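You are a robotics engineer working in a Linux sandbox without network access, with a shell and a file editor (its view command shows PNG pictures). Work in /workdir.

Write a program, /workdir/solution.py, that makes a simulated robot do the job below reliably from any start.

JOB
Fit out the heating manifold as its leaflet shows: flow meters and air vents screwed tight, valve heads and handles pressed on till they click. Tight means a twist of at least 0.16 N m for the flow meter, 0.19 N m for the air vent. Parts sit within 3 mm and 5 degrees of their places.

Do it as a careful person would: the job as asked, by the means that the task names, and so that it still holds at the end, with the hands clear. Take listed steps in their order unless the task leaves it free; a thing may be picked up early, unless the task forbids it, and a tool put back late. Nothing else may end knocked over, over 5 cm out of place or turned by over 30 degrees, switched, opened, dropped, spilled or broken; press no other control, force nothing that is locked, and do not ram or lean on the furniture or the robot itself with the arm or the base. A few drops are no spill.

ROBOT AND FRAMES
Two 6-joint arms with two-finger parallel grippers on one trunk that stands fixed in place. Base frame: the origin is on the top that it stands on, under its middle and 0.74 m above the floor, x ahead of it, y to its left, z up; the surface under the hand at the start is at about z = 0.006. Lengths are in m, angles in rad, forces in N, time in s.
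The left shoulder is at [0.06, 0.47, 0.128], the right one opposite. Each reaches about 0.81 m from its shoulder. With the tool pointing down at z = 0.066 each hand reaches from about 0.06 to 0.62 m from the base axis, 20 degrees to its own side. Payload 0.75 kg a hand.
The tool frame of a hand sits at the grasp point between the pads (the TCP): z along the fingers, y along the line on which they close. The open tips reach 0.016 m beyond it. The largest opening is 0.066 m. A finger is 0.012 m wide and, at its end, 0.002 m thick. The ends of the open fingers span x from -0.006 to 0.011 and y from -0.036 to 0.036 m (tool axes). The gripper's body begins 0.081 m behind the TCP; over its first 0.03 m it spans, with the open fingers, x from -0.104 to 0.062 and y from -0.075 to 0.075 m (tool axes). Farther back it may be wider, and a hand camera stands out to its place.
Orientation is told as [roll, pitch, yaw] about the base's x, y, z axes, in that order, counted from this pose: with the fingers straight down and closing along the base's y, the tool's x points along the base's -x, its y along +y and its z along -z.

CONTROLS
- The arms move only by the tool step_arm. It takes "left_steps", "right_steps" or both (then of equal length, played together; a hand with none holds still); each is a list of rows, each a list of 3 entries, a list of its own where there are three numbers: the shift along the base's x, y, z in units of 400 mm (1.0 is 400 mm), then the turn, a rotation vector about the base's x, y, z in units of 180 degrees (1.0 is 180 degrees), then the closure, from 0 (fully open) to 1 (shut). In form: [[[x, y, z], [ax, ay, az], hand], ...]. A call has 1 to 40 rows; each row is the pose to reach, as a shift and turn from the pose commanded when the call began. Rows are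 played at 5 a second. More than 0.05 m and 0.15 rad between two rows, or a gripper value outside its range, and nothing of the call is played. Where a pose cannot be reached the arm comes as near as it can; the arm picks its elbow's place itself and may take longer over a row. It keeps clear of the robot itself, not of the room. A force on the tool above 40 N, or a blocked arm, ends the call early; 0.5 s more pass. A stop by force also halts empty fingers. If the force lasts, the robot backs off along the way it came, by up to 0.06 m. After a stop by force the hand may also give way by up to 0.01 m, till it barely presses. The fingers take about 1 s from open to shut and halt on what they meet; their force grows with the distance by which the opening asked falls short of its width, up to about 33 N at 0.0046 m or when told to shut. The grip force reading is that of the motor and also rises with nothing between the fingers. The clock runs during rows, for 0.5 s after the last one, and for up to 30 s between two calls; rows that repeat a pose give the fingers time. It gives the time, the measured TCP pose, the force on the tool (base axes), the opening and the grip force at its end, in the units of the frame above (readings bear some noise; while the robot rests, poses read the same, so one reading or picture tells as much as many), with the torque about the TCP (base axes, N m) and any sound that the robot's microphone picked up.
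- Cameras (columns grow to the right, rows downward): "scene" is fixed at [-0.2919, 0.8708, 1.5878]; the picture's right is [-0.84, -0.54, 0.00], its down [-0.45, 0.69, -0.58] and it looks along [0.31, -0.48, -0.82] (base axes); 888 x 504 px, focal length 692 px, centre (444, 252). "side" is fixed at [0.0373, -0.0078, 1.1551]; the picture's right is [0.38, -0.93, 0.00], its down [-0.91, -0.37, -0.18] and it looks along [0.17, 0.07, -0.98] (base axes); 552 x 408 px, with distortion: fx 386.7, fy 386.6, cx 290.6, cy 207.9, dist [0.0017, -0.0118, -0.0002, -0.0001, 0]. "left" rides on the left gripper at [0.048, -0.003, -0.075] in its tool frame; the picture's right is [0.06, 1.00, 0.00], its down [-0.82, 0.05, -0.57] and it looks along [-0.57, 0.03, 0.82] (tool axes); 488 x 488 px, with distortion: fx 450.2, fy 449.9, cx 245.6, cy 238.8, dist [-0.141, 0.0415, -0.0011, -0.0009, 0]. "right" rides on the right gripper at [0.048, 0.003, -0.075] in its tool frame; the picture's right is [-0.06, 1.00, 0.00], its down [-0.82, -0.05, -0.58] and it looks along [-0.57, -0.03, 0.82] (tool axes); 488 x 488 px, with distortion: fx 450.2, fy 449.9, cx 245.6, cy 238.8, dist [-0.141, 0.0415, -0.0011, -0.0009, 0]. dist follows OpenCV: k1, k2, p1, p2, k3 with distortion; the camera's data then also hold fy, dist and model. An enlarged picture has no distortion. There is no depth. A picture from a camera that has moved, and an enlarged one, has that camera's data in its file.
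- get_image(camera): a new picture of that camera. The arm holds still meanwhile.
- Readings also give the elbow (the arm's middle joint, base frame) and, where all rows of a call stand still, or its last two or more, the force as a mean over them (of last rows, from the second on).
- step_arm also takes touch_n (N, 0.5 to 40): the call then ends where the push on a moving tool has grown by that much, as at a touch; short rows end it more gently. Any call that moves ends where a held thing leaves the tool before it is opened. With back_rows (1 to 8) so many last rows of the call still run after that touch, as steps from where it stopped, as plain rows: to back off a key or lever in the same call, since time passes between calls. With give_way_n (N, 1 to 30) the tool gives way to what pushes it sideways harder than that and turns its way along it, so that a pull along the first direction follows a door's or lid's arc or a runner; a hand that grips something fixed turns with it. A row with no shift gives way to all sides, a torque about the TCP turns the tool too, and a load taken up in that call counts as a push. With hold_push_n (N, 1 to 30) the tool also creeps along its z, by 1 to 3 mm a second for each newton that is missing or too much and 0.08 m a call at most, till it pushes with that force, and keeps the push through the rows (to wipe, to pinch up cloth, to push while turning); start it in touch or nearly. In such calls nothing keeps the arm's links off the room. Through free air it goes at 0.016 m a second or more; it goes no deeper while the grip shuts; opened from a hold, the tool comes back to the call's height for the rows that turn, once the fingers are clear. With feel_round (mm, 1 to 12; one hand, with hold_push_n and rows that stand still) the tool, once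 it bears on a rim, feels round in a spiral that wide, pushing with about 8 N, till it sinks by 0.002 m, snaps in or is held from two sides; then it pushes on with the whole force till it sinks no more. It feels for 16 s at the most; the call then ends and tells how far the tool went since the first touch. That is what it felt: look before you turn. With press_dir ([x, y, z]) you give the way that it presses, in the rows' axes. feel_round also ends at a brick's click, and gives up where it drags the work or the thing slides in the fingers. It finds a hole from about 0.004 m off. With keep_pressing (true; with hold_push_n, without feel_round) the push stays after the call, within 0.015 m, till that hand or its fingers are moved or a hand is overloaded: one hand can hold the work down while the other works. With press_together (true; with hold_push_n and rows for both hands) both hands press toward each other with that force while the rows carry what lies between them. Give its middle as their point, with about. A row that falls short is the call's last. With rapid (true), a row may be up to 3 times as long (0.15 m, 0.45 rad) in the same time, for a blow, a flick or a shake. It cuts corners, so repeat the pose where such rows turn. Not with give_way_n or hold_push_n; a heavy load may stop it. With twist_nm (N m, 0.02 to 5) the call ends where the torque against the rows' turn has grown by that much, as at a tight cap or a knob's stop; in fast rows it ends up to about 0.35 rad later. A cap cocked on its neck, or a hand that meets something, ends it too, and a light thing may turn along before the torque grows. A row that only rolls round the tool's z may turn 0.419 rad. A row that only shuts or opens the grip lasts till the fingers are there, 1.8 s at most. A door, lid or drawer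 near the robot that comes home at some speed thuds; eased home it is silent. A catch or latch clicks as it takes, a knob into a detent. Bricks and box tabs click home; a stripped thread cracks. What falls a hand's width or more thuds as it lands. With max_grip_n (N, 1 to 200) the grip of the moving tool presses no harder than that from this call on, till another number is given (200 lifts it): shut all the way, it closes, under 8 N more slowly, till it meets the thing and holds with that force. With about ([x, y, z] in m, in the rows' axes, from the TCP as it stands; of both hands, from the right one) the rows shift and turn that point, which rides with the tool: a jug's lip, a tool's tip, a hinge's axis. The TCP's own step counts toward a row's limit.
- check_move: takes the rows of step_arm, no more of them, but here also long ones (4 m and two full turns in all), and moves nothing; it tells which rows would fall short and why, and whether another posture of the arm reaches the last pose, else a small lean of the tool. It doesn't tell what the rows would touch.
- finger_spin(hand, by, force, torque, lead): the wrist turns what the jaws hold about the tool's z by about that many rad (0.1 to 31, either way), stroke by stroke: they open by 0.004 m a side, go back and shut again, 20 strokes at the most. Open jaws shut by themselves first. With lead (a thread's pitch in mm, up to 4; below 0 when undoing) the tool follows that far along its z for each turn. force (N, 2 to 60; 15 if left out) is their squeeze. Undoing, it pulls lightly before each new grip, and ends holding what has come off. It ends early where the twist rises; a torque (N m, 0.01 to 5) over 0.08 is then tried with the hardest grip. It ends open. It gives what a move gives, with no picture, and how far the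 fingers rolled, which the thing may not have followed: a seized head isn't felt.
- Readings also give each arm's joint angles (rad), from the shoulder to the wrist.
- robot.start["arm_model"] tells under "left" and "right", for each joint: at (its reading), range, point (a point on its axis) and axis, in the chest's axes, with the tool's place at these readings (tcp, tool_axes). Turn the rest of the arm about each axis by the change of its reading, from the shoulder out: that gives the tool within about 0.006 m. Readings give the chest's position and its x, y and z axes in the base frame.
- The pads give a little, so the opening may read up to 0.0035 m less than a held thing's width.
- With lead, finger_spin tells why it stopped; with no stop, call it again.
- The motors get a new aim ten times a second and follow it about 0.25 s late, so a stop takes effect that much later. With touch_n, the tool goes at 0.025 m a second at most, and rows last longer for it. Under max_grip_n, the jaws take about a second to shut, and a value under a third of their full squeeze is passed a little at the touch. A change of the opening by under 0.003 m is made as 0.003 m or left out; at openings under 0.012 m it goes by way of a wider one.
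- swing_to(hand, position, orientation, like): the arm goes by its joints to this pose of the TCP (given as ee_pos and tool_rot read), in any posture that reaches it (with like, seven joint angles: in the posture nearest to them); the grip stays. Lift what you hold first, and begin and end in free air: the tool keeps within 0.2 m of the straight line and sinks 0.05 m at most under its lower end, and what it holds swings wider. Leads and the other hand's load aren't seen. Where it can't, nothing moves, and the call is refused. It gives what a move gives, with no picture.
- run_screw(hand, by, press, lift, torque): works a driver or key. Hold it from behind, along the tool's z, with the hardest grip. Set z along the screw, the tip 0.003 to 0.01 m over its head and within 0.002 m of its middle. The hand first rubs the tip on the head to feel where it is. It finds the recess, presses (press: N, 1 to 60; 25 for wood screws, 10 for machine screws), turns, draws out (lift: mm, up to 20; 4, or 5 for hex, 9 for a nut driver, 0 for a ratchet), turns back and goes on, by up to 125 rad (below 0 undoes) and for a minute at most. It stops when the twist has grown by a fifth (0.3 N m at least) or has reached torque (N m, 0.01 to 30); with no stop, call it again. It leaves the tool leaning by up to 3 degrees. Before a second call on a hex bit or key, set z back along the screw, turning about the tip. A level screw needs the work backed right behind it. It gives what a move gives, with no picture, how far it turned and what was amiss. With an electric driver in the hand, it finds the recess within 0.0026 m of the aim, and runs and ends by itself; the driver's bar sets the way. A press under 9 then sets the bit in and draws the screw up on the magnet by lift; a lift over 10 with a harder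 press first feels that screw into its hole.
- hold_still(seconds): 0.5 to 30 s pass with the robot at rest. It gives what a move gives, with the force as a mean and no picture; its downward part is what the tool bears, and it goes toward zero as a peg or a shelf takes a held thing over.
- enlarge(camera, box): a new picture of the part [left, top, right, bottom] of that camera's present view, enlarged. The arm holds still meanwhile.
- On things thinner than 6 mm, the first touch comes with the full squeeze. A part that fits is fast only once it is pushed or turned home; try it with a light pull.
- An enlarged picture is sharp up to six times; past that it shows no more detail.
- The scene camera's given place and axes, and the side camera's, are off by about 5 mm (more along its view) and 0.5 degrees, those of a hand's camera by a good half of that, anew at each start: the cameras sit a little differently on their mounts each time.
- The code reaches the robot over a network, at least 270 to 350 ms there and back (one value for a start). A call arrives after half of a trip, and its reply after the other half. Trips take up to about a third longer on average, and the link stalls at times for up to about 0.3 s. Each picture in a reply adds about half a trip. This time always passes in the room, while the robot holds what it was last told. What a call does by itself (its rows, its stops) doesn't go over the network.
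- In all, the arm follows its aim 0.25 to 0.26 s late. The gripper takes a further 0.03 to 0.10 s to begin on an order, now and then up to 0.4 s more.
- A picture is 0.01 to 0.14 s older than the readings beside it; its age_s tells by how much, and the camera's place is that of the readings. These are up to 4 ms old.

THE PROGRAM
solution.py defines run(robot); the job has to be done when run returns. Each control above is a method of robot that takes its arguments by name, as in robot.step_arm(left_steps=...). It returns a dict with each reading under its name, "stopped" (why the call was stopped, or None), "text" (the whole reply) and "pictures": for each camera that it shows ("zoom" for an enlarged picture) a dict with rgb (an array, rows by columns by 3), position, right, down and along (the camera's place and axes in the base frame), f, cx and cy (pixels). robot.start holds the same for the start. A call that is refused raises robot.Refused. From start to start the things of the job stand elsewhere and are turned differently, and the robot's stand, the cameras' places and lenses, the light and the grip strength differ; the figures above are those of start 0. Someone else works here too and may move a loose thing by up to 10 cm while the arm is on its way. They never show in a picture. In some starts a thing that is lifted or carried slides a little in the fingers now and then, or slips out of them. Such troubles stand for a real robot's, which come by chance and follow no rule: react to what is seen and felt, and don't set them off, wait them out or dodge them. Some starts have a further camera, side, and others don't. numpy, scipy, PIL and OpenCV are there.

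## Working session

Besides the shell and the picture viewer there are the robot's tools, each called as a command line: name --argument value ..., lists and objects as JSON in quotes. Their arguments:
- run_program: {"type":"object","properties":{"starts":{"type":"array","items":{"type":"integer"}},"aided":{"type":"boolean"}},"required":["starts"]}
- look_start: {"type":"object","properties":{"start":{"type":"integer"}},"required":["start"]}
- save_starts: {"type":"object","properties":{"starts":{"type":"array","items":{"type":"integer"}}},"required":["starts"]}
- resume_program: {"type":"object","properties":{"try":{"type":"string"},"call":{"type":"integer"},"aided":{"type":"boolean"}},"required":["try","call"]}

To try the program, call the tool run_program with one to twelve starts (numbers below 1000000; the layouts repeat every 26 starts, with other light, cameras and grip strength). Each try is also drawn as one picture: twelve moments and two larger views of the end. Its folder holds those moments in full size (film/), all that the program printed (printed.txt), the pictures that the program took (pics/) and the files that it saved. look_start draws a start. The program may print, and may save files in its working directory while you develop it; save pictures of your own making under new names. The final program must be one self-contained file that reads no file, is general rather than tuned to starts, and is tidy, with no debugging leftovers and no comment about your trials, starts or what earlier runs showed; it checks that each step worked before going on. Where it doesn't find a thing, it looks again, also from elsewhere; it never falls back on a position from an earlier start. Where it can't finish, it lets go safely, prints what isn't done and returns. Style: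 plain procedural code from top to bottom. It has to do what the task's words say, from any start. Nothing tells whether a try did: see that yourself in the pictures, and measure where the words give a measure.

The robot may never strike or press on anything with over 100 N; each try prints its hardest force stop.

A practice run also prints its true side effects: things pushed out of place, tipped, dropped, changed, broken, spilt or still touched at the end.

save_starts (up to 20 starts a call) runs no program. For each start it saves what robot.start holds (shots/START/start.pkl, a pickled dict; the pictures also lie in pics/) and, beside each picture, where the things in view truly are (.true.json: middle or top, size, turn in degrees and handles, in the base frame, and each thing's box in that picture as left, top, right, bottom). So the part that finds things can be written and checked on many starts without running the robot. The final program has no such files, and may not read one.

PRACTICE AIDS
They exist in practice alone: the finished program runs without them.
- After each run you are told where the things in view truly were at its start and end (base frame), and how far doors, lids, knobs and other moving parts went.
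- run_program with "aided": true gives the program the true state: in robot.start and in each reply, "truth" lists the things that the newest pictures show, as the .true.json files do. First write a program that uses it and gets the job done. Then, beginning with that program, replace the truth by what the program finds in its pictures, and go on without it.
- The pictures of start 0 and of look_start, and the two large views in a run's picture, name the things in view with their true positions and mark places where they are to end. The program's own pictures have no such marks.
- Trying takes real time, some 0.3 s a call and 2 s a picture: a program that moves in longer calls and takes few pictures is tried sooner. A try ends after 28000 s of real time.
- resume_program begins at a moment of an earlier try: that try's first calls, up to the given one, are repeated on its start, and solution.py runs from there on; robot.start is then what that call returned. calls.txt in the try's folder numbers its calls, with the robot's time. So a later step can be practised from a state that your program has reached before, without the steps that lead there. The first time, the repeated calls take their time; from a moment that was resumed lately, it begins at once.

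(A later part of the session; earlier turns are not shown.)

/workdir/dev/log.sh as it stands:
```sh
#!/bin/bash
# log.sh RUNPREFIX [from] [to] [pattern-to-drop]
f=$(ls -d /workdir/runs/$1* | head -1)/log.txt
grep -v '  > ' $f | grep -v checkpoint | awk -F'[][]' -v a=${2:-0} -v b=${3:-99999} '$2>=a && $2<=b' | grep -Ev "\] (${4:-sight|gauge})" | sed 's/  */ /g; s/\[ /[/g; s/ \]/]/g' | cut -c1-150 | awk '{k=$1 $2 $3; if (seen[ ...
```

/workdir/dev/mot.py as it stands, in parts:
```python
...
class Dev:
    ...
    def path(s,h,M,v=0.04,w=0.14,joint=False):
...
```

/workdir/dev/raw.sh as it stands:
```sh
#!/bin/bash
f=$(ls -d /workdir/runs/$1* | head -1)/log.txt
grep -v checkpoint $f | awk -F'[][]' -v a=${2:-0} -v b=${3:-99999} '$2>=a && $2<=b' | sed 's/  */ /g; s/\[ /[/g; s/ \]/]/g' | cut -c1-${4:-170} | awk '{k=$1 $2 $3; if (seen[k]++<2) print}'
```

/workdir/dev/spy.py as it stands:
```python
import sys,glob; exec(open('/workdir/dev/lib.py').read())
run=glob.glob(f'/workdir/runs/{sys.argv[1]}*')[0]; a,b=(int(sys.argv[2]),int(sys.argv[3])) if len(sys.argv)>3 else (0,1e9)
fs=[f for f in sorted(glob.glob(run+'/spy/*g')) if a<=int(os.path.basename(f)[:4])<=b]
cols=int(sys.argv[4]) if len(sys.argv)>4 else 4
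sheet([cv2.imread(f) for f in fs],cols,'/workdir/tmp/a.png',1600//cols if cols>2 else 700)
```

```bash
cd /workdir && for r in 036_start33 036_start31 035_start28 035_start36; do echo $r; ls -l --time-style=full-iso runs/$r/states | sed -n '2p;$p' | awk '{print $7,$9}'; du -sh runs/$r; done; df -h /workdir | tail -1; nproc; python3 - <<'EOF'
import glob,os,numpy as np
f=sorted(glob.glob('/workdir/runs/036_start33/states/*.pkl')); t=np.array([os.path.getmtime(x) for x in f]); d=np.diff(t)
print(len(f),d.sum(),np.median(d),[(os.path.basename(f[i]),round(d[i],1)) for i in np.argsort(-d)[:15]])
EOF
grep -h '\] twist' runs/036_start33/log.txt | awk '{print $3,$4,$5,$6}' | tr '\n' '|' | cut -c1-2500
```

```text
036_start33
04:53:05.075501177 0000.pkl
05:11:06.179074442 1241.pkl
214M	runs/036_start33
036_start31
04:53:05.025242211 0000.pkl
05:14:21.061352084 1468.pkl
247M	runs/036_start31
035_start28
04:17:34.048016648 0000.pkl
04:33:41.157249173 1113.pkl
211M	runs/035_start28
035_start36
04:17:34.433208398 0000.pkl
04:33:04.009247606 1132.pkl
190M	runs/035_start36
/dev/vda        252G  3.9G   78G   5% /
2
1242 1081.1035733222961 0.6253905296325684 [('0069.pkl', np.float64(17.8)), ('0107.pkl', np.float64(11.7)), ('0134.pkl', np.float64(9.3)), ('0886.pkl', np.float64(8.9)), ('1196.pkl', np.float64(8.9)), ('0747.pkl', np.float64(7.7)), ('1174.pkl', np.float64(7.2)), ('0828.pkl', np.float64(6.1)), ('0969.pkl', np.float64(5.8)), ('1055.pkl', np.float64(5.5)), ('1119.pkl', np.float64(5.4)), ('0953.pkl', np.float64(5.0)), ('0070.pkl', np.float64(4.8)), ('1160.pkl', np.float64(4.8)), ('0252.pkl', np.float64(4.6))]
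0.8 0.067 0.0 False|3.4 0.063 -0.004 False|5.2 0.068 0.001 False|7.8 0.075 0.008 False|10.4 0.06 -0.007 False|13.0 0.065 -0.002 False|15.6 0.084 0.017 False|16.0 0.088 0.021 True|16.4 0.104 0.037 True|16.7 0.065 -0.002 True|17.1 0.115 0.048 True|17.5 0.096 0.029 True|17.8 0.061 -0.006 True|18.2 0.097 0.03 True|18.6 0.231 0.164 True|18.8 0.323 0.256 True|18.9 0.33 0.263 True|0.8 0.076 0.0 False|3.4 0.099 0.023 False|5.2 0.081 0.005 False|7.8 0.029 -0.047 False|10.4 0.069 -0.008 False|13.0 0.067 -0.01 False|15.6 0.096 0.019 False|16.0 0.099 0.023 True|16.3 0.086 0.01 True|16.7 0.053 -0.023 True|17.1 0.117 0.041 True|17.5 0.117 0.041 True|17.8 0.086 0.009 True|18.2 0.083 0.006 True|18.6 0.1 0.023 True|19.0 0.326 0.25 True|19.1 0.366 0.29 True|0.8 0.066 0.0 False|3.4 0.091 0.025 False|5.2 0.063 -0.003 False|7.8 0.067 0.001 False|10.4 0.073 0.007 False|13.0 0.06 -0.006 False|15.6 0.042 -0.024 False|16.0 0.106 0.039 True|16.3 0.076 0.01 True|16.7 0.053 -0.013 True|17.1 0.075 0.009 True|17.5 0.061 -0.005 True|17.9 0.072 0.006 True|18.3 0.085 0.019 True|18.7 0.311 0.245 True|18.8 0.383 0.317 True|0.8 0.113 0.013 False|3.4 0.082 -0.018 False|5.2 0.095 -0.005 False|7.8 0.063 -0.037 False|10.4 0.062 -0.038 False|13.0 0.057 -0.043 False|15.6 0.113 0.013 False|16.0 0.081 -0.019 True|16.4 0.106 0.006 True|16.8 0.097 -0.003 True|17.2 0.071 -0.029 True|17.6 0.088 -0.012 True|18.0 0.048 -0.052 True|18.4 0.079 -0.021 True|18.8 0.334 0.234 True|18.9 0.372 0.272 True|0.8 0.075 0.0 False|3.4 0.059 -0.016 False|5.2 0.084 0.008 False|7.8 0.086 0.011 False|10.4 0.07 -0.005 False|13.0 0.094 0.018 False|15.6 0.086 0.01 False|16.0 0.092 0.017 True|16.4 0.089 0.014 True|16.8 0.094 0.018 True|17.2 0.056 -0.019 True|17.6 0.076 0.001 True|18.0 0.056 -0.019 True|18.4 0.11 0.035 True|18.8 0.266 0.19 True|19.0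 0.522 0.446 True|0.8 0.082 0.0 False|3.4 0.081 -0.001 False|5.2 0.078 -0.005 False|7.8 0.083 0.0 False|10.4 0.09 0.008 False|13.0 0.071 -0.012 False|15.6 0.1 0.018 False|16.0 0.056 -0.027 True|16.4 0.093 0.01 True|16.8 0.061 -0.021 True|17.2 0.114 0.032 True|17.6 0.087 0.005 True|18.0 0.081 -0.001 True|18.4 0.118 0.036 True|18.8 0.391 0.309 True|
```

run_program --starts '[2,10,11,12,16,4,6,9]'

```text
start 2: the program ran to its end; ended at 2165 s after 1191 calls; force stops 4, the hardest at 43 N; side effects: none; picture: runs/037_start2/film.png
truly, at the start (base frame, m): flow meter middle [0.275, -0.261, 0.013], turned -49.0 degrees; flow meter middle [0.237, -0.022, 0.013], turned -60.0 degrees; flow meter middle [0.203, 0.129, 0.013], turned 5.0 degrees; flow meter middle [0.464, -0.047, 0.013], turned 62.0 degrees; air vent middle [0.174, -0.066, 0.017], turned 139.0 degrees; air vent middle [0.349, 0.067, 0.029], turned -143.0 degrees; valve head middle [0.357, 0.374, 0.02], turned 12.0 degrees; valve head middle [0.19, 0.275, 0.02], turned 77.0 degrees; valve head middle [0.58, 0.467, 0.02], turned 124.0 degrees; valve head middle [0.259, 0.484, 0.02], turned 47.0 degrees; valve handle middle [0.11, 0.161, 0.008], turned 34.0 degrees; valve handle middle [0.223, 0.38, 0.008], turned 163.0 degrees; cable grommet middle [0.21, -0.48, 0.023], turned -90.0 degrees; consumer unit cover middle [0.355, -0.43, 0.013], turned -90.0 degrees; cable grommet middle [0.21, -0.54, 0.023], turned -90.0 degrees; cable grommet middle [0.21, -0.6, 0.023], turned -90.0 degrees
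truly, at the end (base frame, m): flow meter middle [0.39, 0.02, 0.123], turned -106.0 degrees; flow meter middle [0.39, 0.17, 0.123], turned 114.0 degrees; flow meter middle [0.39, 0.12, 0.123], turned 47.0 degrees; flow meter middle [0.39, 0.07, 0.123], turned -120.0 degrees; air vent middle [0.39, -0.04, 0.132], turned -122.0 degrees; air vent middle [0.3, -0.04, 0.098], turned -34.0 degrees; valve head middle [0.3, 0.119, 0.107], turned -167.0 degrees; valve head middle [0.3, 0.17, 0.107], turned 56.0 degrees; valve head middle [0.3, 0.02, 0.107], turned -100.0 degrees; valve head middle [0.3, 0.069, 0.107], turned 102.0 degrees; valve handle middle [0.39, 0.23, 0.126], turned -89.0 degrees; valve handle middle [0.3, 0.23, 0.092], turned -90.0 degrees; cable grommet middle [0.21, -0.54, 0.023], turned -90.0 degrees; cable grommet middle [0.21, -0.6, 0.023], turned -90.0 degrees; cable grommet middle [0.21, -0.48, 0.023], turned -90.0 degrees; consumer unit cover middle [0.355, -0.43, 0.013], turned -90.0 degrees

start 10: the program ran to its end; ended at 2219 s after 1155 calls; force stops 1, the hardest at 40 N; side effects: none; picture: runs/037_start10/film.png
truly, at the start (base frame, m): flow meter middle [0.134, -0.083, 0.013], turned -102.0 degrees; flow meter middle [0.256, 0.079, 0.016], turned -148.0 degrees; flow meter middle [0.513, -0.174, 0.013], turned 171.0 degrees; flow meter middle [0.216, -0.073, 0.013], turned 68.0 degrees; air vent middle [0.47, 0.115, 0.016], turned 18.0 degrees; air vent middle [0.338, 0.078, 0.028], turned 165.0 degrees; valve head middle [0.255, 0.411, 0.02], turned 42.0 degrees; valve head middle [0.181, 0.212, 0.02], turned -7.0 degrees; valve head middle [0.155, 0.332, 0.02], turned -62.0 degrees; valve head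 middle [0.454, 0.248, 0.02], turned 136.0 degrees; valve handle middle [0.531, 0.608, 0.008], turned 64.0 degrees; valve handle middle [0.395, 0.433, 0.008], turned -79.0 degrees; cable grommet middle [0.21, -0.38, 0.023], turned -90.0 degrees; consumer unit cover middle [0.355, -0.33, 0.013], turned -90.0 degrees; cover screw middle [0.215, -0.255, 0.016], turned -90.0 degrees; consumer unit leaflet middle [0.614, -0.585, 0.133], turned -90.0 degrees
truly, at the end (base frame, m): flow meter middle [0.39, 0.17, 0.123], turned -71.0 degrees; flow meter middle [0.39, 0.22, 0.123], turned 50.0 degrees; flow meter middle [0.39, 0.12, 0.123], turned -132.0 degrees; flow meter middle [0.39, 0.27, 0.123], turned -54.0 degrees; air vent middle [0.3, 0.06, 0.098], turned -66.0 degrees; air vent middle [0.39, 0.06, 0.132], turned 169.0 degrees; valve head middle [0.3, 0.12, 0.107], turned -96.0 degrees; valve head middle [0.3, 0.17, 0.107], turned -101.0 degrees; valve head middle [0.3, 0.27, 0.107], turned 80.0 degrees; valve head middle [0.299, 0.221, 0.107], turned -123.0 degrees; valve handle middle [0.39, 0.33, 0.126], turned 90.0 degrees; valve handle middle [0.3, 0.33, 0.092], turned -90.0 degrees; cable grommet middle [0.21, -0.38, 0.023], turned -90.0 degrees; consumer unit cover middle [0.355, -0.33, 0.013], turned -90.0 degrees; consumer unit leaflet middle [0.614, -0.585, 0.133], turned -90.0 degrees; hob breaker middle [0.365, -0.795, 0.041], turned -90.0 degrees

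start 11: the program ran to its end; ended at 2214 s after 1183 calls; force stops 0; side effects: none; picture: runs/037_start11/film.png
truly, at the start (base frame, m): flow meter middle [0.237, -0.032, 0.013], turned 164.0 degrees; flow meter middle [0.433, -0.17, 0.015], turned -6.0 degrees; flow meter middle [0.477, -0.085, 0.013], turned -56.0 degrees; flow meter middle [0.335, -0.369, 0.013], turned -168.0 degrees; air vent middle [0.338, -0.024, 0.029], turned -105.0 degrees; air vent middle [0.452, -0.304, 0.017], turned 127.0 degrees; valve head middle [0.333, 0.289, 0.02], turned -62.0 degrees; valve head middle [0.442, 0.077, 0.02], turned 85.0 degrees; valve head middle [0.392, 0.401, 0.02], turned 159.0 degrees; valve head middle [0.43, 0.212, 0.02], turned -27.0 degrees; valve handle middle [0.137, 0.252, 0.008], turned 36.0 degrees; valve handle middle [0.204, 0.123, 0.008], turned 141.0 degrees; manifold leaflet middle [0.621, 0.019, 0.133], turned -90.0 degrees
truly, at the end (base frame, m): flow meter middle [0.39, -0.03, 0.123], turned 42.0 degrees; flow meter middle [0.39, 0.07, 0.123], turned -148.0 degrees; flow meter middle [0.39, -0.08, 0.123], turned -100.0 degrees; flow meter middle [0.39, 0.02, 0.123], turned 67.0 degrees; air vent middle [0.3, -0.14, 0.098], turned -57.0 degrees; air vent middle [0.39, -0.14, 0.132], turned 4.0 degrees; valve head middle [0.3, -0.03, 0.107], turned -111.0 degrees; valve head middle [0.299, 0.018, 0.108], turned 103.0 degrees; valve head middle [0.3, 0.069, 0.107], turned 59.0 degrees; valve head middle [0.3, -0.08, 0.107], turned 69.0 degrees; valve handle middle [0.39, 0.13, 0.126], turned 90.0 degrees; valve handle middle [0.3, 0.13, 0.092], turned 90.0 degrees; cable grommet middle [0.21, -0.58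, 0.023], turned -90.0 degrees; consumer unit cover middle [0.355, -0.53, 0.013], turned -90.0 degrees; cable grommet middle [0.21, -0.64, 0.023], turned -90.0 degrees; cable grommet middle [0.21, -0.7, 0.023], turned -90.0 degrees

start 12: the program ran to its end; ended at 2616 s after 1335 calls; force stops 0; side effects: none; picture: runs/037_start12/film.png
truly, at the start (base frame, m): flow meter middle [0.477, -0.058, 0.013], turned -75.0 degrees; flow meter middle [0.123, -0.104, 0.013], turned -129.0 degrees; flow meter middle [0.525, -0.322, 0.013], turned -110.0 degrees; flow meter middle [0.27, -0.367, 0.013], turned -44.0 degrees; air vent middle [0.138, -0.164, 0.016], turned 171.0 degrees; air vent middle [0.347, -0.073, 0.028], turned -143.0 degrees; valve head middle [0.12, 0.209, 0.02], turned 109.0 degrees; valve head middle [0.229, 0.141, 0.02], turned 143.0 degrees; valve head middle [0.221, 0.328, 0.02], turned 84.0 degrees; valve head middle [0.418, 0.251, 0.02], turned -158.0 degrees; valve handle middle [0.539, 0.31, 0.008], turned -119.0 degrees; valve handle middle [0.259, 0.22, 0.008], turned -155.0 degrees; manifold leaflet middle [0.621, 0.027, 0.133], turned -91.0 degrees; cover screw middle [0.215, -0.455, 0.016], turned -90.0 degrees
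truly, at the end (base frame, m): flow meter middle [0.39, -0.08, 0.123], turned -18.0 degrees; flow meter middle [0.39, 0.02, 0.123], turned 41.0 degrees; flow meter middle [0.39, -0.03, 0.123], turned -84.0 degrees; flow meter middle [0.39, 0.07, 0.123], turned -147.0 degrees; air vent middle [0.3, -0.14, 0.098], turned 96.0 degrees; air vent middle [0.39, -0.14, 0.132], turned -24.0 degrees; valve head middle [0.3, 0.07, 0.107], turned 74.0 degrees; valve head middle [0.3, -0.08, 0.107], turned -102.0 degrees; valve head middle [0.3, 0.02, 0.107], turned -174.0 degrees; valve head middle [0.3, -0.03, 0.107], turned 94.0 degrees; valve handle middle [0.39, 0.13, 0.126], turned 89.0 degrees; valve handle middle [0.3, 0.13, 0.092], turned -90.0 degrees; consumer unit cover middle [0.355, -0.53, 0.013], turned -90.0 degrees; cover screw middle [0.215, -0.495, 0.016], turned -90.0 degrees; comb busbar middle [0.21, -0.821, 0.021], turned -90.0 degrees

start 16: the program ran to its end; ended at 2406 s after 1267 calls; force stops 0; side effects: none; picture: runs/037_start16/film.png
truly, at the start (base frame, m): flow meter middle [0.193, -0.136, 0.013], turned 168.0 degrees; flow meter middle [0.435, -0.043, 0.016], turned 31.0 degrees; flow meter middle [0.476, 0.03, 0.013], turned 25.0 degrees; flow meter middle [0.31, -0.36, 0.013], turned 141.0 degrees; air vent middle [0.352, 0.027, 0.029], turned -42.0 degrees; air vent middle [0.346, -0.129, 0.029], turned 59.0 degrees; valve head middle [0.393, 0.242, 0.02], turned -42.0 degrees; valve head middle [0.25, 0.402, 0.02], turned -157.0 degrees; valve head middle [0.086, 0.206, 0.02], turned 20.0 degrees; valve head middle [0.539, 0.293, 0.02], turned 169.0 degrees; valve handle middle [0.164, 0.05, 0.008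], turned -65.0 degrees; valve handle middle [0.192, 0.172, 0.008], turned -121.0 degrees; manifold leaflet middle [0.614, 0.005, 0.133], turned -90.0 degrees
truly, at the end (base frame, m): flow meter middle [0.39, -0.08, 0.123], turned -80.0 degrees; flow meter middle [0.39, -0.03, 0.123], turned -23.0 degrees; flow meter middle [0.39, 0.02, 0.123], turned 74.0 degrees; flow meter middle [0.39, 0.07, 0.123], turned 109.0 degrees; air vent middle [0.3, -0.14, 0.098], turned -54.0 degrees; air vent middle [0.39, -0.14, 0.132], turned -58.0 degrees; valve head middle [0.3, 0.02, 0.107], turned 90.0 degrees; valve head middle [0.3, 0.07, 0.107], turned 59.0 degrees; valve head middle [0.3, -0.08, 0.107], turned -111.0 degrees; valve head middle [0.3, -0.031, 0.107], turned 105.0 degrees; valve handle middle [0.39, 0.13, 0.126], turned 90.0 degrees; valve handle middle [0.3, 0.13, 0.092], turned 90.0 degrees; cable grommet middle [0.21, -0.58, 0.023], turned -90.0 degrees; consumer unit cover middle [0.355, -0.53, 0.013], turned -90.0 degrees; cable grommet middle [0.21, -0.64, 0.023], turned -90.0 degrees; cable grommet middle [0.21, -0.7, 0.023], turned -90.0 degrees

start 4: the program ran to its end; ended at 2024 s after 1123 calls; force stops 0; side effects: none; picture: runs/037_start4/film.png
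truly, at the start (base frame, m): flow meter middle [0.096, -0.085, 0.013], turned -8.0 degrees; flow meter middle [0.297, -0.367, 0.013], turned -92.0 degrees; flow meter middle [0.522, -0.31, 0.013], turned -163.0 degrees; flow meter middle [0.172, -0.161, 0.013], turned 130.0 degrees; air vent middle [0.204, -0.375, 0.016], turned 176.0 degrees; air vent middle [0.445, -0.056, 0.02], turned 36.0 degrees; valve head middle [0.397, 0.272, 0.02], turned 116.0 degrees; valve head middle [0.39, 0.376, 0.02], turned 177.0 degrees; valve head middle [0.191, 0.27, 0.02], turned 45.0 degrees; valve head middle [0.176, 0.134, 0.02], turned 134.0 degrees; valve handle middle [0.062, 0.305, 0.008], turned 66.0 degrees; valve handle middle [0.204, 0.025, 0.008], turned -112.0 degrees; manifold leaflet middle [0.614, 0.011, 0.133], turned -88.0 degrees
truly, at the end (base frame, m): flow meter middle [0.39, -0.08, 0.123], turned -148.0 degrees; flow meter middle [0.39, -0.03, 0.123], turned -145.0 degrees; flow meter middle [0.39, 0.02, 0.123], turned -161.0 degrees; flow meter middle [0.39, 0.07, 0.123], turned -142.0 degrees; air vent middle [0.3, -0.14, 0.098], turned -77.0 degrees; air vent middle [0.39, -0.14, 0.132], turned 1.0 degrees; valve head middle [0.3, 0.021, 0.107], turned 105.0 degrees; valve head middle [0.3, -0.082, 0.108], turned 89.0 degrees; valve head middle [0.3, 0.07, 0.107], turned 99.0 degrees; valve head middle [0.3, -0.03, 0.107], turned -100.0 degrees; valve handle middle [0.39, 0.13, 0.126], turned -90.0 degrees; valve handle middle [0.3, 0.13, 0.092], turned -90.0 degrees; cable grommet middle [0.21, -0.58, 0.023], turned -90.0 degrees; consumer unit cover middle [0.355, -0.53, 0.013], turned -90.0 degrees; cable grommet middle [0.21, -0.64, 0.023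], turned -90.0 degrees; cable grommet middle [0.21, -0.7, 0.023], turned -90.0 degrees

start 6: the program ran to its end; ended at 2009 s after 948 calls; force stops 0; side effects: none; picture: runs/037_start6/film.png
truly, at the start (base frame, m): flow meter middle [0.149, -0.072, 0.013], turned -104.0 degrees; flow meter middle [0.39, -0.258, 0.013], turned -39.0 degrees; flow meter middle [0.168, -0.184, 0.013], turned 7.0 degrees; flow meter middle [0.486, -0.194, 0.013], turned 91.0 degrees; air vent middle [0.483, -0.014, 0.016], turned -130.0 degrees; air vent middle [0.437, 0.012, 0.016], turned -9.0 degrees; valve head middle [0.236, 0.168, 0.02], turned 135.0 degrees; valve head middle [0.337, 0.522, 0.02], turned -97.0 degrees; valve head middle [0.142, 0.143, 0.02], turned 146.0 degrees; valve head middle [0.104, 0.288, 0.02], turned 2.0 degrees; valve handle middle [0.474, 0.164, 0.008], turned 16.0 degrees; valve handle middle [0.118, 0.027, 0.008], turned 112.0 degrees; manifold leaflet middle [0.614, 0.105, 0.133], turned -90.0 degrees; consumer unit cover middle [0.355, -0.43, 0.013], turned -90.0 degrees
truly, at the end (base frame, m): flow meter middle [0.337, 0.468, 0.026], turned -44.0 degrees; flow meter middle [0.39, 0.12, 0.123], turned -85.0 degrees; flow meter middle [0.39, 0.07, 0.123], turned -107.0 degrees; flow meter middle [0.39, 0.02, 0.123], turned -41.0 degrees; air vent middle [0.483, -0.014, 0.016], turned -130.0 degrees; air vent middle [0.437, 0.012, 0.016], turned -9.0 degrees; valve head middle [0.236, 0.168, 0.02], turned 135.0 degrees; valve head middle [0.341, 0.522, 0.02], turned -7.0 degrees; valve head middle [0.142, 0.143, 0.02], turned 146.0 degrees; valve head middle [0.104, 0.288, 0.02], turned 2.0 degrees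; valve handle middle [0.326, 0.375, 0.008], turned 124.0 degrees; valve handle middle [0.118, 0.027, 0.008], turned 112.0 degrees; cable grommet middle [0.21, -0.54, 0.023], turned -90.0 degrees; cable grommet middle [0.21, -0.6, 0.023], turned -90.0 degrees; cable grommet middle [0.21, -0.48, 0.023], turned -90.0 degrees; consumer unit cover middle [0.355, -0.43, 0.013], turned -90.0 degrees
Not done: one flow meter is not fitted.
Not done: one air vent is not fitted.
Not done: one air vent is not fitted.
Not done: one valve head is not fitted.
Not done: one valve head is not fitted.
Not done: one valve head is not fitted.
Not done: one valve head is not fitted.
Not done: one red handle is not fitted.
Not done: one blue handle is not fitted.

start 9: the program ran to its end; ended at 1657 s after 888 calls; force stops 0; side effects: none; picture: runs/037_start9/film.png
truly, at the start (base frame, m): flow meter middle [0.14, -0.157, 0.013], turned -72.0 degrees; flow meter middle [0.128, -0.01, 0.013], turned 121.0 degrees; flow meter middle [0.218, -0.079, 0.013], turned 94.0 degrees; flow meter middle [0.351, -0.355, 0.013], turned -117.0 degrees; air vent middle [0.249, -0.37, 0.016], turned -87.0 degrees; air vent middle [0.184, -0.244, 0.017], turned 62.0 degrees; valve head middle [0.471, 0.093, 0.02], turned -144.0 degrees; valve head middle [0.236, 0.089, 0.02], turned 94.0 degrees; valve head middle [0.044, 0.232, 0.02], turned 48.0 degrees; valve head middle [0.448, 0.227, 0.02], turned 79.0 degrees; valve handle middle [0.372, 0.407, 0.008], turned 44.0 degrees; valve handle middle [0.247, 0.008, 0.008], turned -98.0 degrees; manifold leaflet middle [0.618, 0.026, 0.133], turned -91.0 degrees
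truly, at the end (base frame, m): flow meter middle [0.39, -0.08, 0.123], turned -76.0 degrees; flow meter middle [0.39, 0.02, 0.123], turned -65.0 degrees; flow meter middle [0.39, -0.03, 0.123], turned 54.0 degrees; flow meter middle [0.39, 0.07, 0.123], turned 44.0 degrees; air vent middle [0.3, -0.14, 0.098], turned -67.0 degrees; air vent middle [0.39, -0.14, 0.132], turned -65.0 degrees; valve head middle [0.3, 0.018, 0.108], turned 144.0 degrees; valve head middle [0.299, -0.081, 0.107], turned 79.0 degrees; valve head middle [0.044, 0.232, 0.02], turned 48.0 degrees; valve head middle [0.3, -0.03, 0.107], turned 134.0 degrees; valve handle middle [0.372, 0.407, 0.008], turned 44.0 degrees; valve handle middle [0.125, 0.173, 0.008], turned 90.0 degrees; cable grommet middle [0.21, -0.58, 0.023], turned -90.0 degrees; consumer unit cover middle [0.355, -0.53, 0.013], turned -90.0 degrees; cable grommet middle [0.21, -0.64, 0.023], turned -90.0 degrees; cable grommet middle [0.21, -0.7, 0.023], turned -90.0 degrees
The robot refused a move: row 1 steps farther than a row can; nothing moved
Not done: one valve head is still loose.
Not done: one valve head is not fitted.
Not done: one red handle is not fitted.
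Not done: one blue handle is not fitted.
```

```bash
cd /workdir; grep -l crack runs/037*/log.txt; D='sight|gauge|twist|in hand|close|at grasp|above|touch|felt|rests|to seat|found|later|pressed|top|laid|screw|after press|on seat'; dev/log.sh 037_start6 0 9999 "$D" | cut -c1-120 | tail -32; echo; dev/raw.sh 037_start9 868 890 200
```

```text
[64] leaflet [0.176 0.01] 0.0
[64] pinch red handle [129. 69. 9.] left 2.86 [126. 72. 29.] [0.34 -0.94 0. 0. 0. -1.] 0.018 0.028
[83] lay by [-20. 280. 8.] [0.87 0.5 0.] 4.65
[93] choose air vent [122. -100. 17.] [-0.89 0.45 0.] right 0.032 [1.702 0. 0.002 0.008] pick 1.07 seat -9 total 1.85 4
[98] choose air vent [139. -109. 16.] [-0.85 0.52 -0.02] right 0.032 [1.702 0. 0.002 0.008] pick 1.57 seat -9 total 2.05
[104] early touch 19.5
[107] early touch 4.2
[116] choose flow meter [141. -289. 13.] [-0.03 1. 0.] right 0.0266 [1.178 1. 0.003 0.008] pick 1.87 seat 1.77 total 3.6
[198] SEAT flow meter fast
[198] choose flow meter [-176. -279. 13.] [0.99 0.11 -0.02] right 0.0266 [0.916 1. 0.004 0.008] pick 1.82 seat 1.75 tota
[289] SEAT flow meter fast
[289] choose flow meter [45. -353. 13.] [0.79 -0.62 0.02] right 0.0266 [0.785 1. 0.004 0.008] pick 1.11 seat 1.76 total 
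[375] SEAT flow meter fast
[375] choose flow meter [-197. -167. 12.] [-0.24 -0.97 -0.] left 0.0266 [2.356 0. 0.006 0.011] pick 1.65 seat -9 total 2
[393] lay by [-20. 400. 13.] [0. 1. 0.] 5.8
[398] early touch 24.2
[403] choose flow meter [-11. 392. 13.] [0.02 1. 0.] left 0.0266 [1.178 1. 0.003 0.008] pick 1.87 seat 1.77 total 3.64 1
[411] choose flow meter [-8. 368. 13.] [0.26 0.96 0.01] left 0.0266 [1.309 1. 0.003 0.008] pick 1.85 seat 1.51 total 3.3
[581] look afresh
[606] choose flow meter [-9. 375. 13.] [0.18 0.98 0.02] left 0.0266 [1.178 1. 0.004 0.012] pick 1.37 seat 1.82 total 3.1
[780] look afresh
[947] look afresh

[868] > step_arm {'left_steps': 28} p=[-47. 26.4 192.6] F=[-4.2, 7.4, -3.8] T=[0.07, -0.03, 0.03] w=0.0304 ff=0.2 
[869] > hold_still {'seconds': 0.5} p=[-46.8 26.1 192.6] F=[-4.3, 7.8, -3.0] T=[0.06, 0.04, -0.02] w=0.0304 ff=0.1 
[870] > get_image {'camera': 'left'} {'taken': ''} pic 98
[870] on seat 0.57 423 [1.8 -2.5 3.7] [4.2 2.3 -0.]
[871] > step_arm {'left_steps': 1} p=[-46.5 25.4 193.] F=[-2.4, 4.2, -1.4] T=[0.01, 0.07, 0.0] w=0.0088 ff=0.1 
[872] > step_arm {'left_steps': 7} p=[-45.5 23. 167.] F=[1.0, -2.7, 1.3] T=[0.09, -0.01, 0.06] w=0.0088 ff=0.1 
[873] > step_arm {'left_steps': 1} p=[-41.4 25.5 166.4] F=[1.7, -3.3, 2.2] T=[-0.01, 0.08, 0.05] w=0.0088 ff=0.0 
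[874] > step_arm {'left_steps': 1} p=[-42.5 26.9 164.4] F=[-1.1, 1.0, -0.8] T=[0.0, -0.07, -0.03] w=0.0088 ff=0.0 
[875] > step_arm {'left_steps': 1} p=[-43. 25.9 169.3] F=[-3.5, 5.5, -2.6] T=[-0.01, 0.01, 0.01] w=0.0088 ff=0.1 
[876] > step_arm {'left_steps': 1} p=[-42.5 23.5 166.8] F=[0.2, 0.5, 0.2] T=[-0.09, 0.0, -0.07] w=0.0088 ff=0.0 
[877] > step_arm {'left_steps': 1} p=[-42.9 22.1 164.8] F=[1.4, -3.0, 1.3] T=[0.06, 0.1, -0.07] w=0.0088 ff=0.1 
[878] > step_arm {'left_steps': 9, 'touch_n': 3} p=[-43.6 23.5 153.1] F=[-1.8, 5.3, -1.4] T=[-0.11, 0.0, -0.01] w=0.009 ff=0.8 STOPPED stopped in row 6 (left hand): the force on the tool changed by as
[879] > swing_to {'hand': 'left'} p=[-43.4 23.2 153.2] F=[-1.1, 1.0, -1.5] T=[0.01, 0.0, -0.01] w=0.0088 ff=0.0 
[879] top [-0.4 -1.8 2.2]
[880] > step_arm {'left_steps': 3} p=[-43.1 22.5 152.7] F=[2.8, -4.9, 10.0] T=[0.14, 0.04, 0.04] w=0.009 ff=0.0 
[880] pressed 8 [-0.1 -2.5 1.7] [2.8, -4.9, 10.0] []
[881] > step_arm {'left_steps': 3} p=[-43.2 22.7 152.6] F=[0.9, 0.0, 11.5] T=[-0.08, 0.03, -0.01] w=0.0092 ff=0.6 
[881] pressed 14 [-0.2 -2.3 1.6] [0.9, 0.0, 11.5] []
[882] > step_arm {'left_steps': 3} p=[-43.8 22.5 152.] F=[0.9, -2.0, 14.9] T=[-0.07, -0.04, 0.02] w=0.0094 ff=1.0 
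[882] pressed 19 [-0.8 -2.5 1.] [0.9, -2.0, 14.9] []
[883] > step_arm {'left_steps': 3} p=[-47.2 21.7 150.7] F=[-1.4, -0.9, 19.5] T=[-0.08, -0.05, -0.06] w=0.0095 ff=1.6 
[883] pressed 24 [-4.2 -3.3 -0.3] [-1.4, -0.9, 19.5] []
[884] > step_arm {'left_steps': 3} p=[-47.6 22.1 150.6] F=[-3.6, 2.5, 23.8] T=[-0.12, 0.02, -0.04] w=0.0094 ff=1.2 
[884] pressed 28 [-4.6 -2.9 -0.4] [-3.6, 2.5, 23.8] []
[885] > step_arm {'left_steps': 3} p=[-47.6 22.1 150.5] F=[-2.2, 1.1, 30.1] T=[-0.12, 0.06, -0.06] w=0.0094 ff=1.1 
[885] pressed 32 [-4.6 -2.9 -0.5] [-2.2, 1.1, 30.1] []
[886] > step_arm {'left_steps': 3} p=[-47.6 22.1 150.4] F=[-1.6, 1.1, 34.7] T=[0.01, 0.0, 0.03] w=0.0094 ff=1.3 
[886] pressed 36 [-4.6 -2.9 -0.6] [-1.6, 1.1, 34.7] []
[888] > step_arm {'left_steps': 21} p=[-37.9 548.3 351.5] F=[3.1, -0.2, 4.2] T=[-0.04, -0.04, 0.09] w=0.0088 ff=0.1 
```

```bash
cd /workdir && cat > dev/heads.py <<'EOF'
"""heads.py PREFIX: tilt of each pressed part before and after the press"""
import sys,glob,re
for f in sorted(glob.glob(f'/workdir/runs/{sys.argv[1]}*/log.txt')):
    L=[l for l in open(f) if '  > ' not in l]; out=[]; seen=[]; force=None
    for l in L:
        if '] on seat' in l:
            v=[float(x) for x in re.findall(r'-?\d+\.?\d*',l.split('on seat')[1])]; seen.append(v)
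        if '] pressed' in l: force=l.split()[2]
        if '] SEAT' in l:
            if ('head' in l or 'handle' in l) and len(seen)>=2:
                t=lambda v:(v[5]**2+v[6]**2)**.5
                out.append(f"{l.split()[0]}{'H' if 'head' in l else 'h'} {t(seen[-2]):.1f}>{t(seen[-1]):.1f}@{force}{'' if 'fast' in l else '!'}")
            seen=[]
    print(f.split('/')[-2],' '.join(out))
EOF
python3 dev/heads.py 037
```

```text
037_start10 [725]H 2.6>3.0@28 [807]H 0.4>1.5@24 [887]H 1.3>1.0@28 [943]H 1.7>1.0@28 [1048]h 0.8>2.1@28 [1154]h 0.6>1.1@28
037_start11 [741]H 5.2>1.8@28 [805]H 3.4>4.3@24 [914]H 2.3>0.8@24 [973]H 3.7>0.9@24 [1077]h 2.0>1.2@28 [1182]h 1.5>0.7@24
037_start12 [928]H 0.8>1.2@24 [985]H 2.1>0.4@24 [1051]H 2.0>0.3@24 [1154]H 2.2>1.2@24 [1232]h 1.2>1.7@24 [1334]h 1.8>1.4@24
037_start16 [790]H 2.3>0.8@28 [871]H 1.9>0.9@28 [956]H 2.6>1.6@24 [1038]H 0.8>1.4@28 [1143]h 1.7>2.3@28 [1266]h 1.3>1.6@24
037_start2 [802]H 1.9>1.3@24 [882]H 1.5>1.7@36 [935]H 3.2>2.2@24 [1027]H 3.3>0.9@24 [1111]h 2.0>0.8@28 [1190]h 0.6>2.1@24
037_start4 [695]H 5.2>4.7@36! [715]H 5.6>6.3@36! [736]H 6.1>3.5@36! [756]H 3.6>4.4@36 [824]H 1.6>0.9@24 [881]H 3.7>2.0@24 [934]H 3.1>0.9@24 [1017]h 1.4>0.9@24 [1122]h 1.0>1.2@24
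037_start6 
037_start9 [769]H 3.5>3.1@24 [828]H 1.6>0.7@24
```

```bash
cd /workdir && dev/log.sh 037_start6 60 125 'sight|gauge|in hand|twist' | cut -c1-110; dev/log.sh 037_start6 375 640 'sight|gauge|twist' | cut -c1-130 | head -30; python3 dev/spy.py 037_start6 393 620 4
```

```text
[64] leaflet [0.176 0.01] 0.0
[64] found valve head [-109. 73. 20.] [0.7 -0.71 0.] 2.16 0.77 84
[64] found air vent [92. -83. 17.] [0.12 0.99 0.03] 2.21 0.68 37
[64] found valve head [-203. 49. 20.] [0.83 -0.56 -0.01] 1.8 0.8 86
[64] found red handle [129. 69. 9.] [0.28 -0.96 0.01] 2.75 0.85 42
[64] found air vent [122. -100. 17.] [-0.89 0.45 0.] 1.37 0.37 61
[64] found valve head [-261. 215. 19.] [-0.09 1. 0.02] 2.2 0.38 17
[64] found flow meter [-176. -279. 13.] [0.99 0.11 -0.02] 1.36 0.73 37
[64] found blue handle [-227. -68. 7.] [0.93 0.38 0.03] 2.5 0.81 18
[64] found flow meter [45. -353. 13.] [0.79 -0.62 0.02] 1.68 0.7 48
[64] found flow meter [141. -289. 13.] [-0.03 1. 0.] 1.3 0.82 44
[64] found valve head [-6. 496. 19.] [-0.06 1. -0.01] 1.63 0.45 9
[64] found flow meter [-197. -167. 12.] [-0.24 -0.97 -0.] 1.54 0.82 23
[64] later valve head [-109. 73. 20.] 1.31
[64] later air vent [92. -83. 17.] 0
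[64] later red handle [129. 69. 9.] 0
[64] pinch red handle [129. 69. 9.] left 2.86 [126. 72. 29.] [0.34 -0.94 0. 0. 0. -1.] 0.018 0.028
[69] close 0.7 192 2.67 10.6 [-0.7 -0.2 -0.8] [0.2 -0.3 0.1]
[77] at grasp [-0.4 0.8 -1.8]
[83] lay by [-20. 280. 8.] [0.87 0.5 0.] 4.65
[91] laid [1.5 -0.4 -1.3]
[93] later valve head [-109. 73. 20.] 1.31
[93] later air vent [92. -83. 17.] 0
[93] choose air vent [122. -100. 17.] [-0.89 0.45 0.] right 0.032 [1.702 0. 0.002 0.008] pick 1.07 seat -9 tot
[98] close 0.47 231 2.04 13.1 [17.1 -8.9 -1.5] [-0.6 -1.1 -4.6]
[98] later valve head [-109. 73. 20.] 1.31
[98] later air vent [92. -83. 17.] 0
[98] choose air vent [139. -109. 16.] [-0.85 0.52 -0.02] right 0.032 [1.702 0. 0.002 0.008] pick 1.57 seat -9 
[101] close 0.46 257 1.87 15.8 [6.6 -4.1 0.3] [-0. -0. -0.]
[104] early touch 19.5
[107] early touch 4.2
[114] at grasp [2.1 -2.6 -6.2]
[116] later valve head [-109. 73. 20.] 1.31
[116] later air vent [92. -83. 17.] 0
[116] choose flow meter [141. -289. 13.] [-0.03 1. 0.] right 0.0266 [1.178 1. 0.003 0.008] pick 1.87 seat 1.77
[120] close 0.83 265 1.16 11.8 [0.9 -0.2 -0.3] [0.3 0. -0.4]
[375] SEAT flow meter fast
[375] choose flow meter [-197. -167. 12.] [-0.24 -0.97 -0.] left 0.0266 [2.356 0. 0.006 0.011] pick 1.65 seat -9 total 2.26 29
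[379] close 0.72 295 2.08 9.5 [-0.4 -0.1 0.8] [0.4 -0.1 0.1]
[386] at grasp [-1.4 0.3 -1.5]
[391] in hand 0.7 457 d [-0.3 -0.1 -0.3] [-0.1 -0.5 -0.1] at [-200.4 -166.9 69.4] [-13.9 -55.6]
[393] lay by [-20. 400. 13.] [0. 1. 0.] 5.8
[395] in hand 0.71 455 d [0.5 -0. -0.] [0.1 0.7 0.1] at [-13. 394.5 57.] [0.8 57.3]
[398] early touch 24.2
[401] laid [8.7 -8. 33.1]
[403] choose flow meter [-11. 392. 13.] [0.02 1. 0.] left 0.0266 [1.178 1. 0.003 0.008] pick 1.87 seat 1.77 total 3.64 19
[407] close 0.27 277 -0.29 12.4 [8.6 -19.2 -0.5] [-0.4 -0. 9.]
[407] found valve head [-4. 428. 22.] [0.12 0.99 0.02] 1.3 0.87 10
[411] found flow meter [-8. 368. 13.] [0.26 0.96 0.01] 1.06 0.36 13
[411] choose flow meter [-8. 368. 13.] [0.26 0.96 0.01] left 0.0266 [1.309 1. 0.003 0.008] pick 1.85 seat 1.51 total 3.36 18
[415] close 0.29 252 0.77 11.3 [-3.3 -3.4 -0.2] [0.7 -0.1 10.1]
[442] found valve head [-240. 194. 21.] [-1. -0.05 0.01] 0.86 0.77 34
[581] look afresh
[584] found valve head [-5. 428. 20.] [0.12 0.99 0.] 1.97 0.81 23
[584] found red handle [-19. 280. 8.] [0.83 0.56 -0.01] 2.68 0.79 10
[584] found flow meter [-9. 375. 13.] [0.18 0.98 0.02] 1.27 0.45 13
[594] found valve head [-201. 49. 19.] [0.82 -0.57 0.01] 1.59 0.75 26
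[594] found valve head [-107. 74. 19.] [0.7 -0.72 0.01] 1.51 0.76 26
[594] found blue handle [-226. -68. 8.] [0.93 0.37 0.01] 2.49 0.83 10
[594] found air vent [139. -110. 16.] [0.84 -0.55 0.03] 1.67 0.71 11
[603] found air vent [92. -83. 16.] [0.15 0.99 0.02] 2.0 0.78 16
[606] found valve head [-242. 196. 20.] [-0.99 -0.14 0.05] 2.01 0.8 23
[606] choose flow meter [-9. 375. 13.] [0.18 0.98 0.02] left 0.0266 [1.178 1. 0.004 0.012] pick 1.37 seat 1.82 total 3.18 19
[611] close 0.35 269 0.33 12.2 [-2.8 -9.3 0.4] [0.3 -0.1 -10.2]
```

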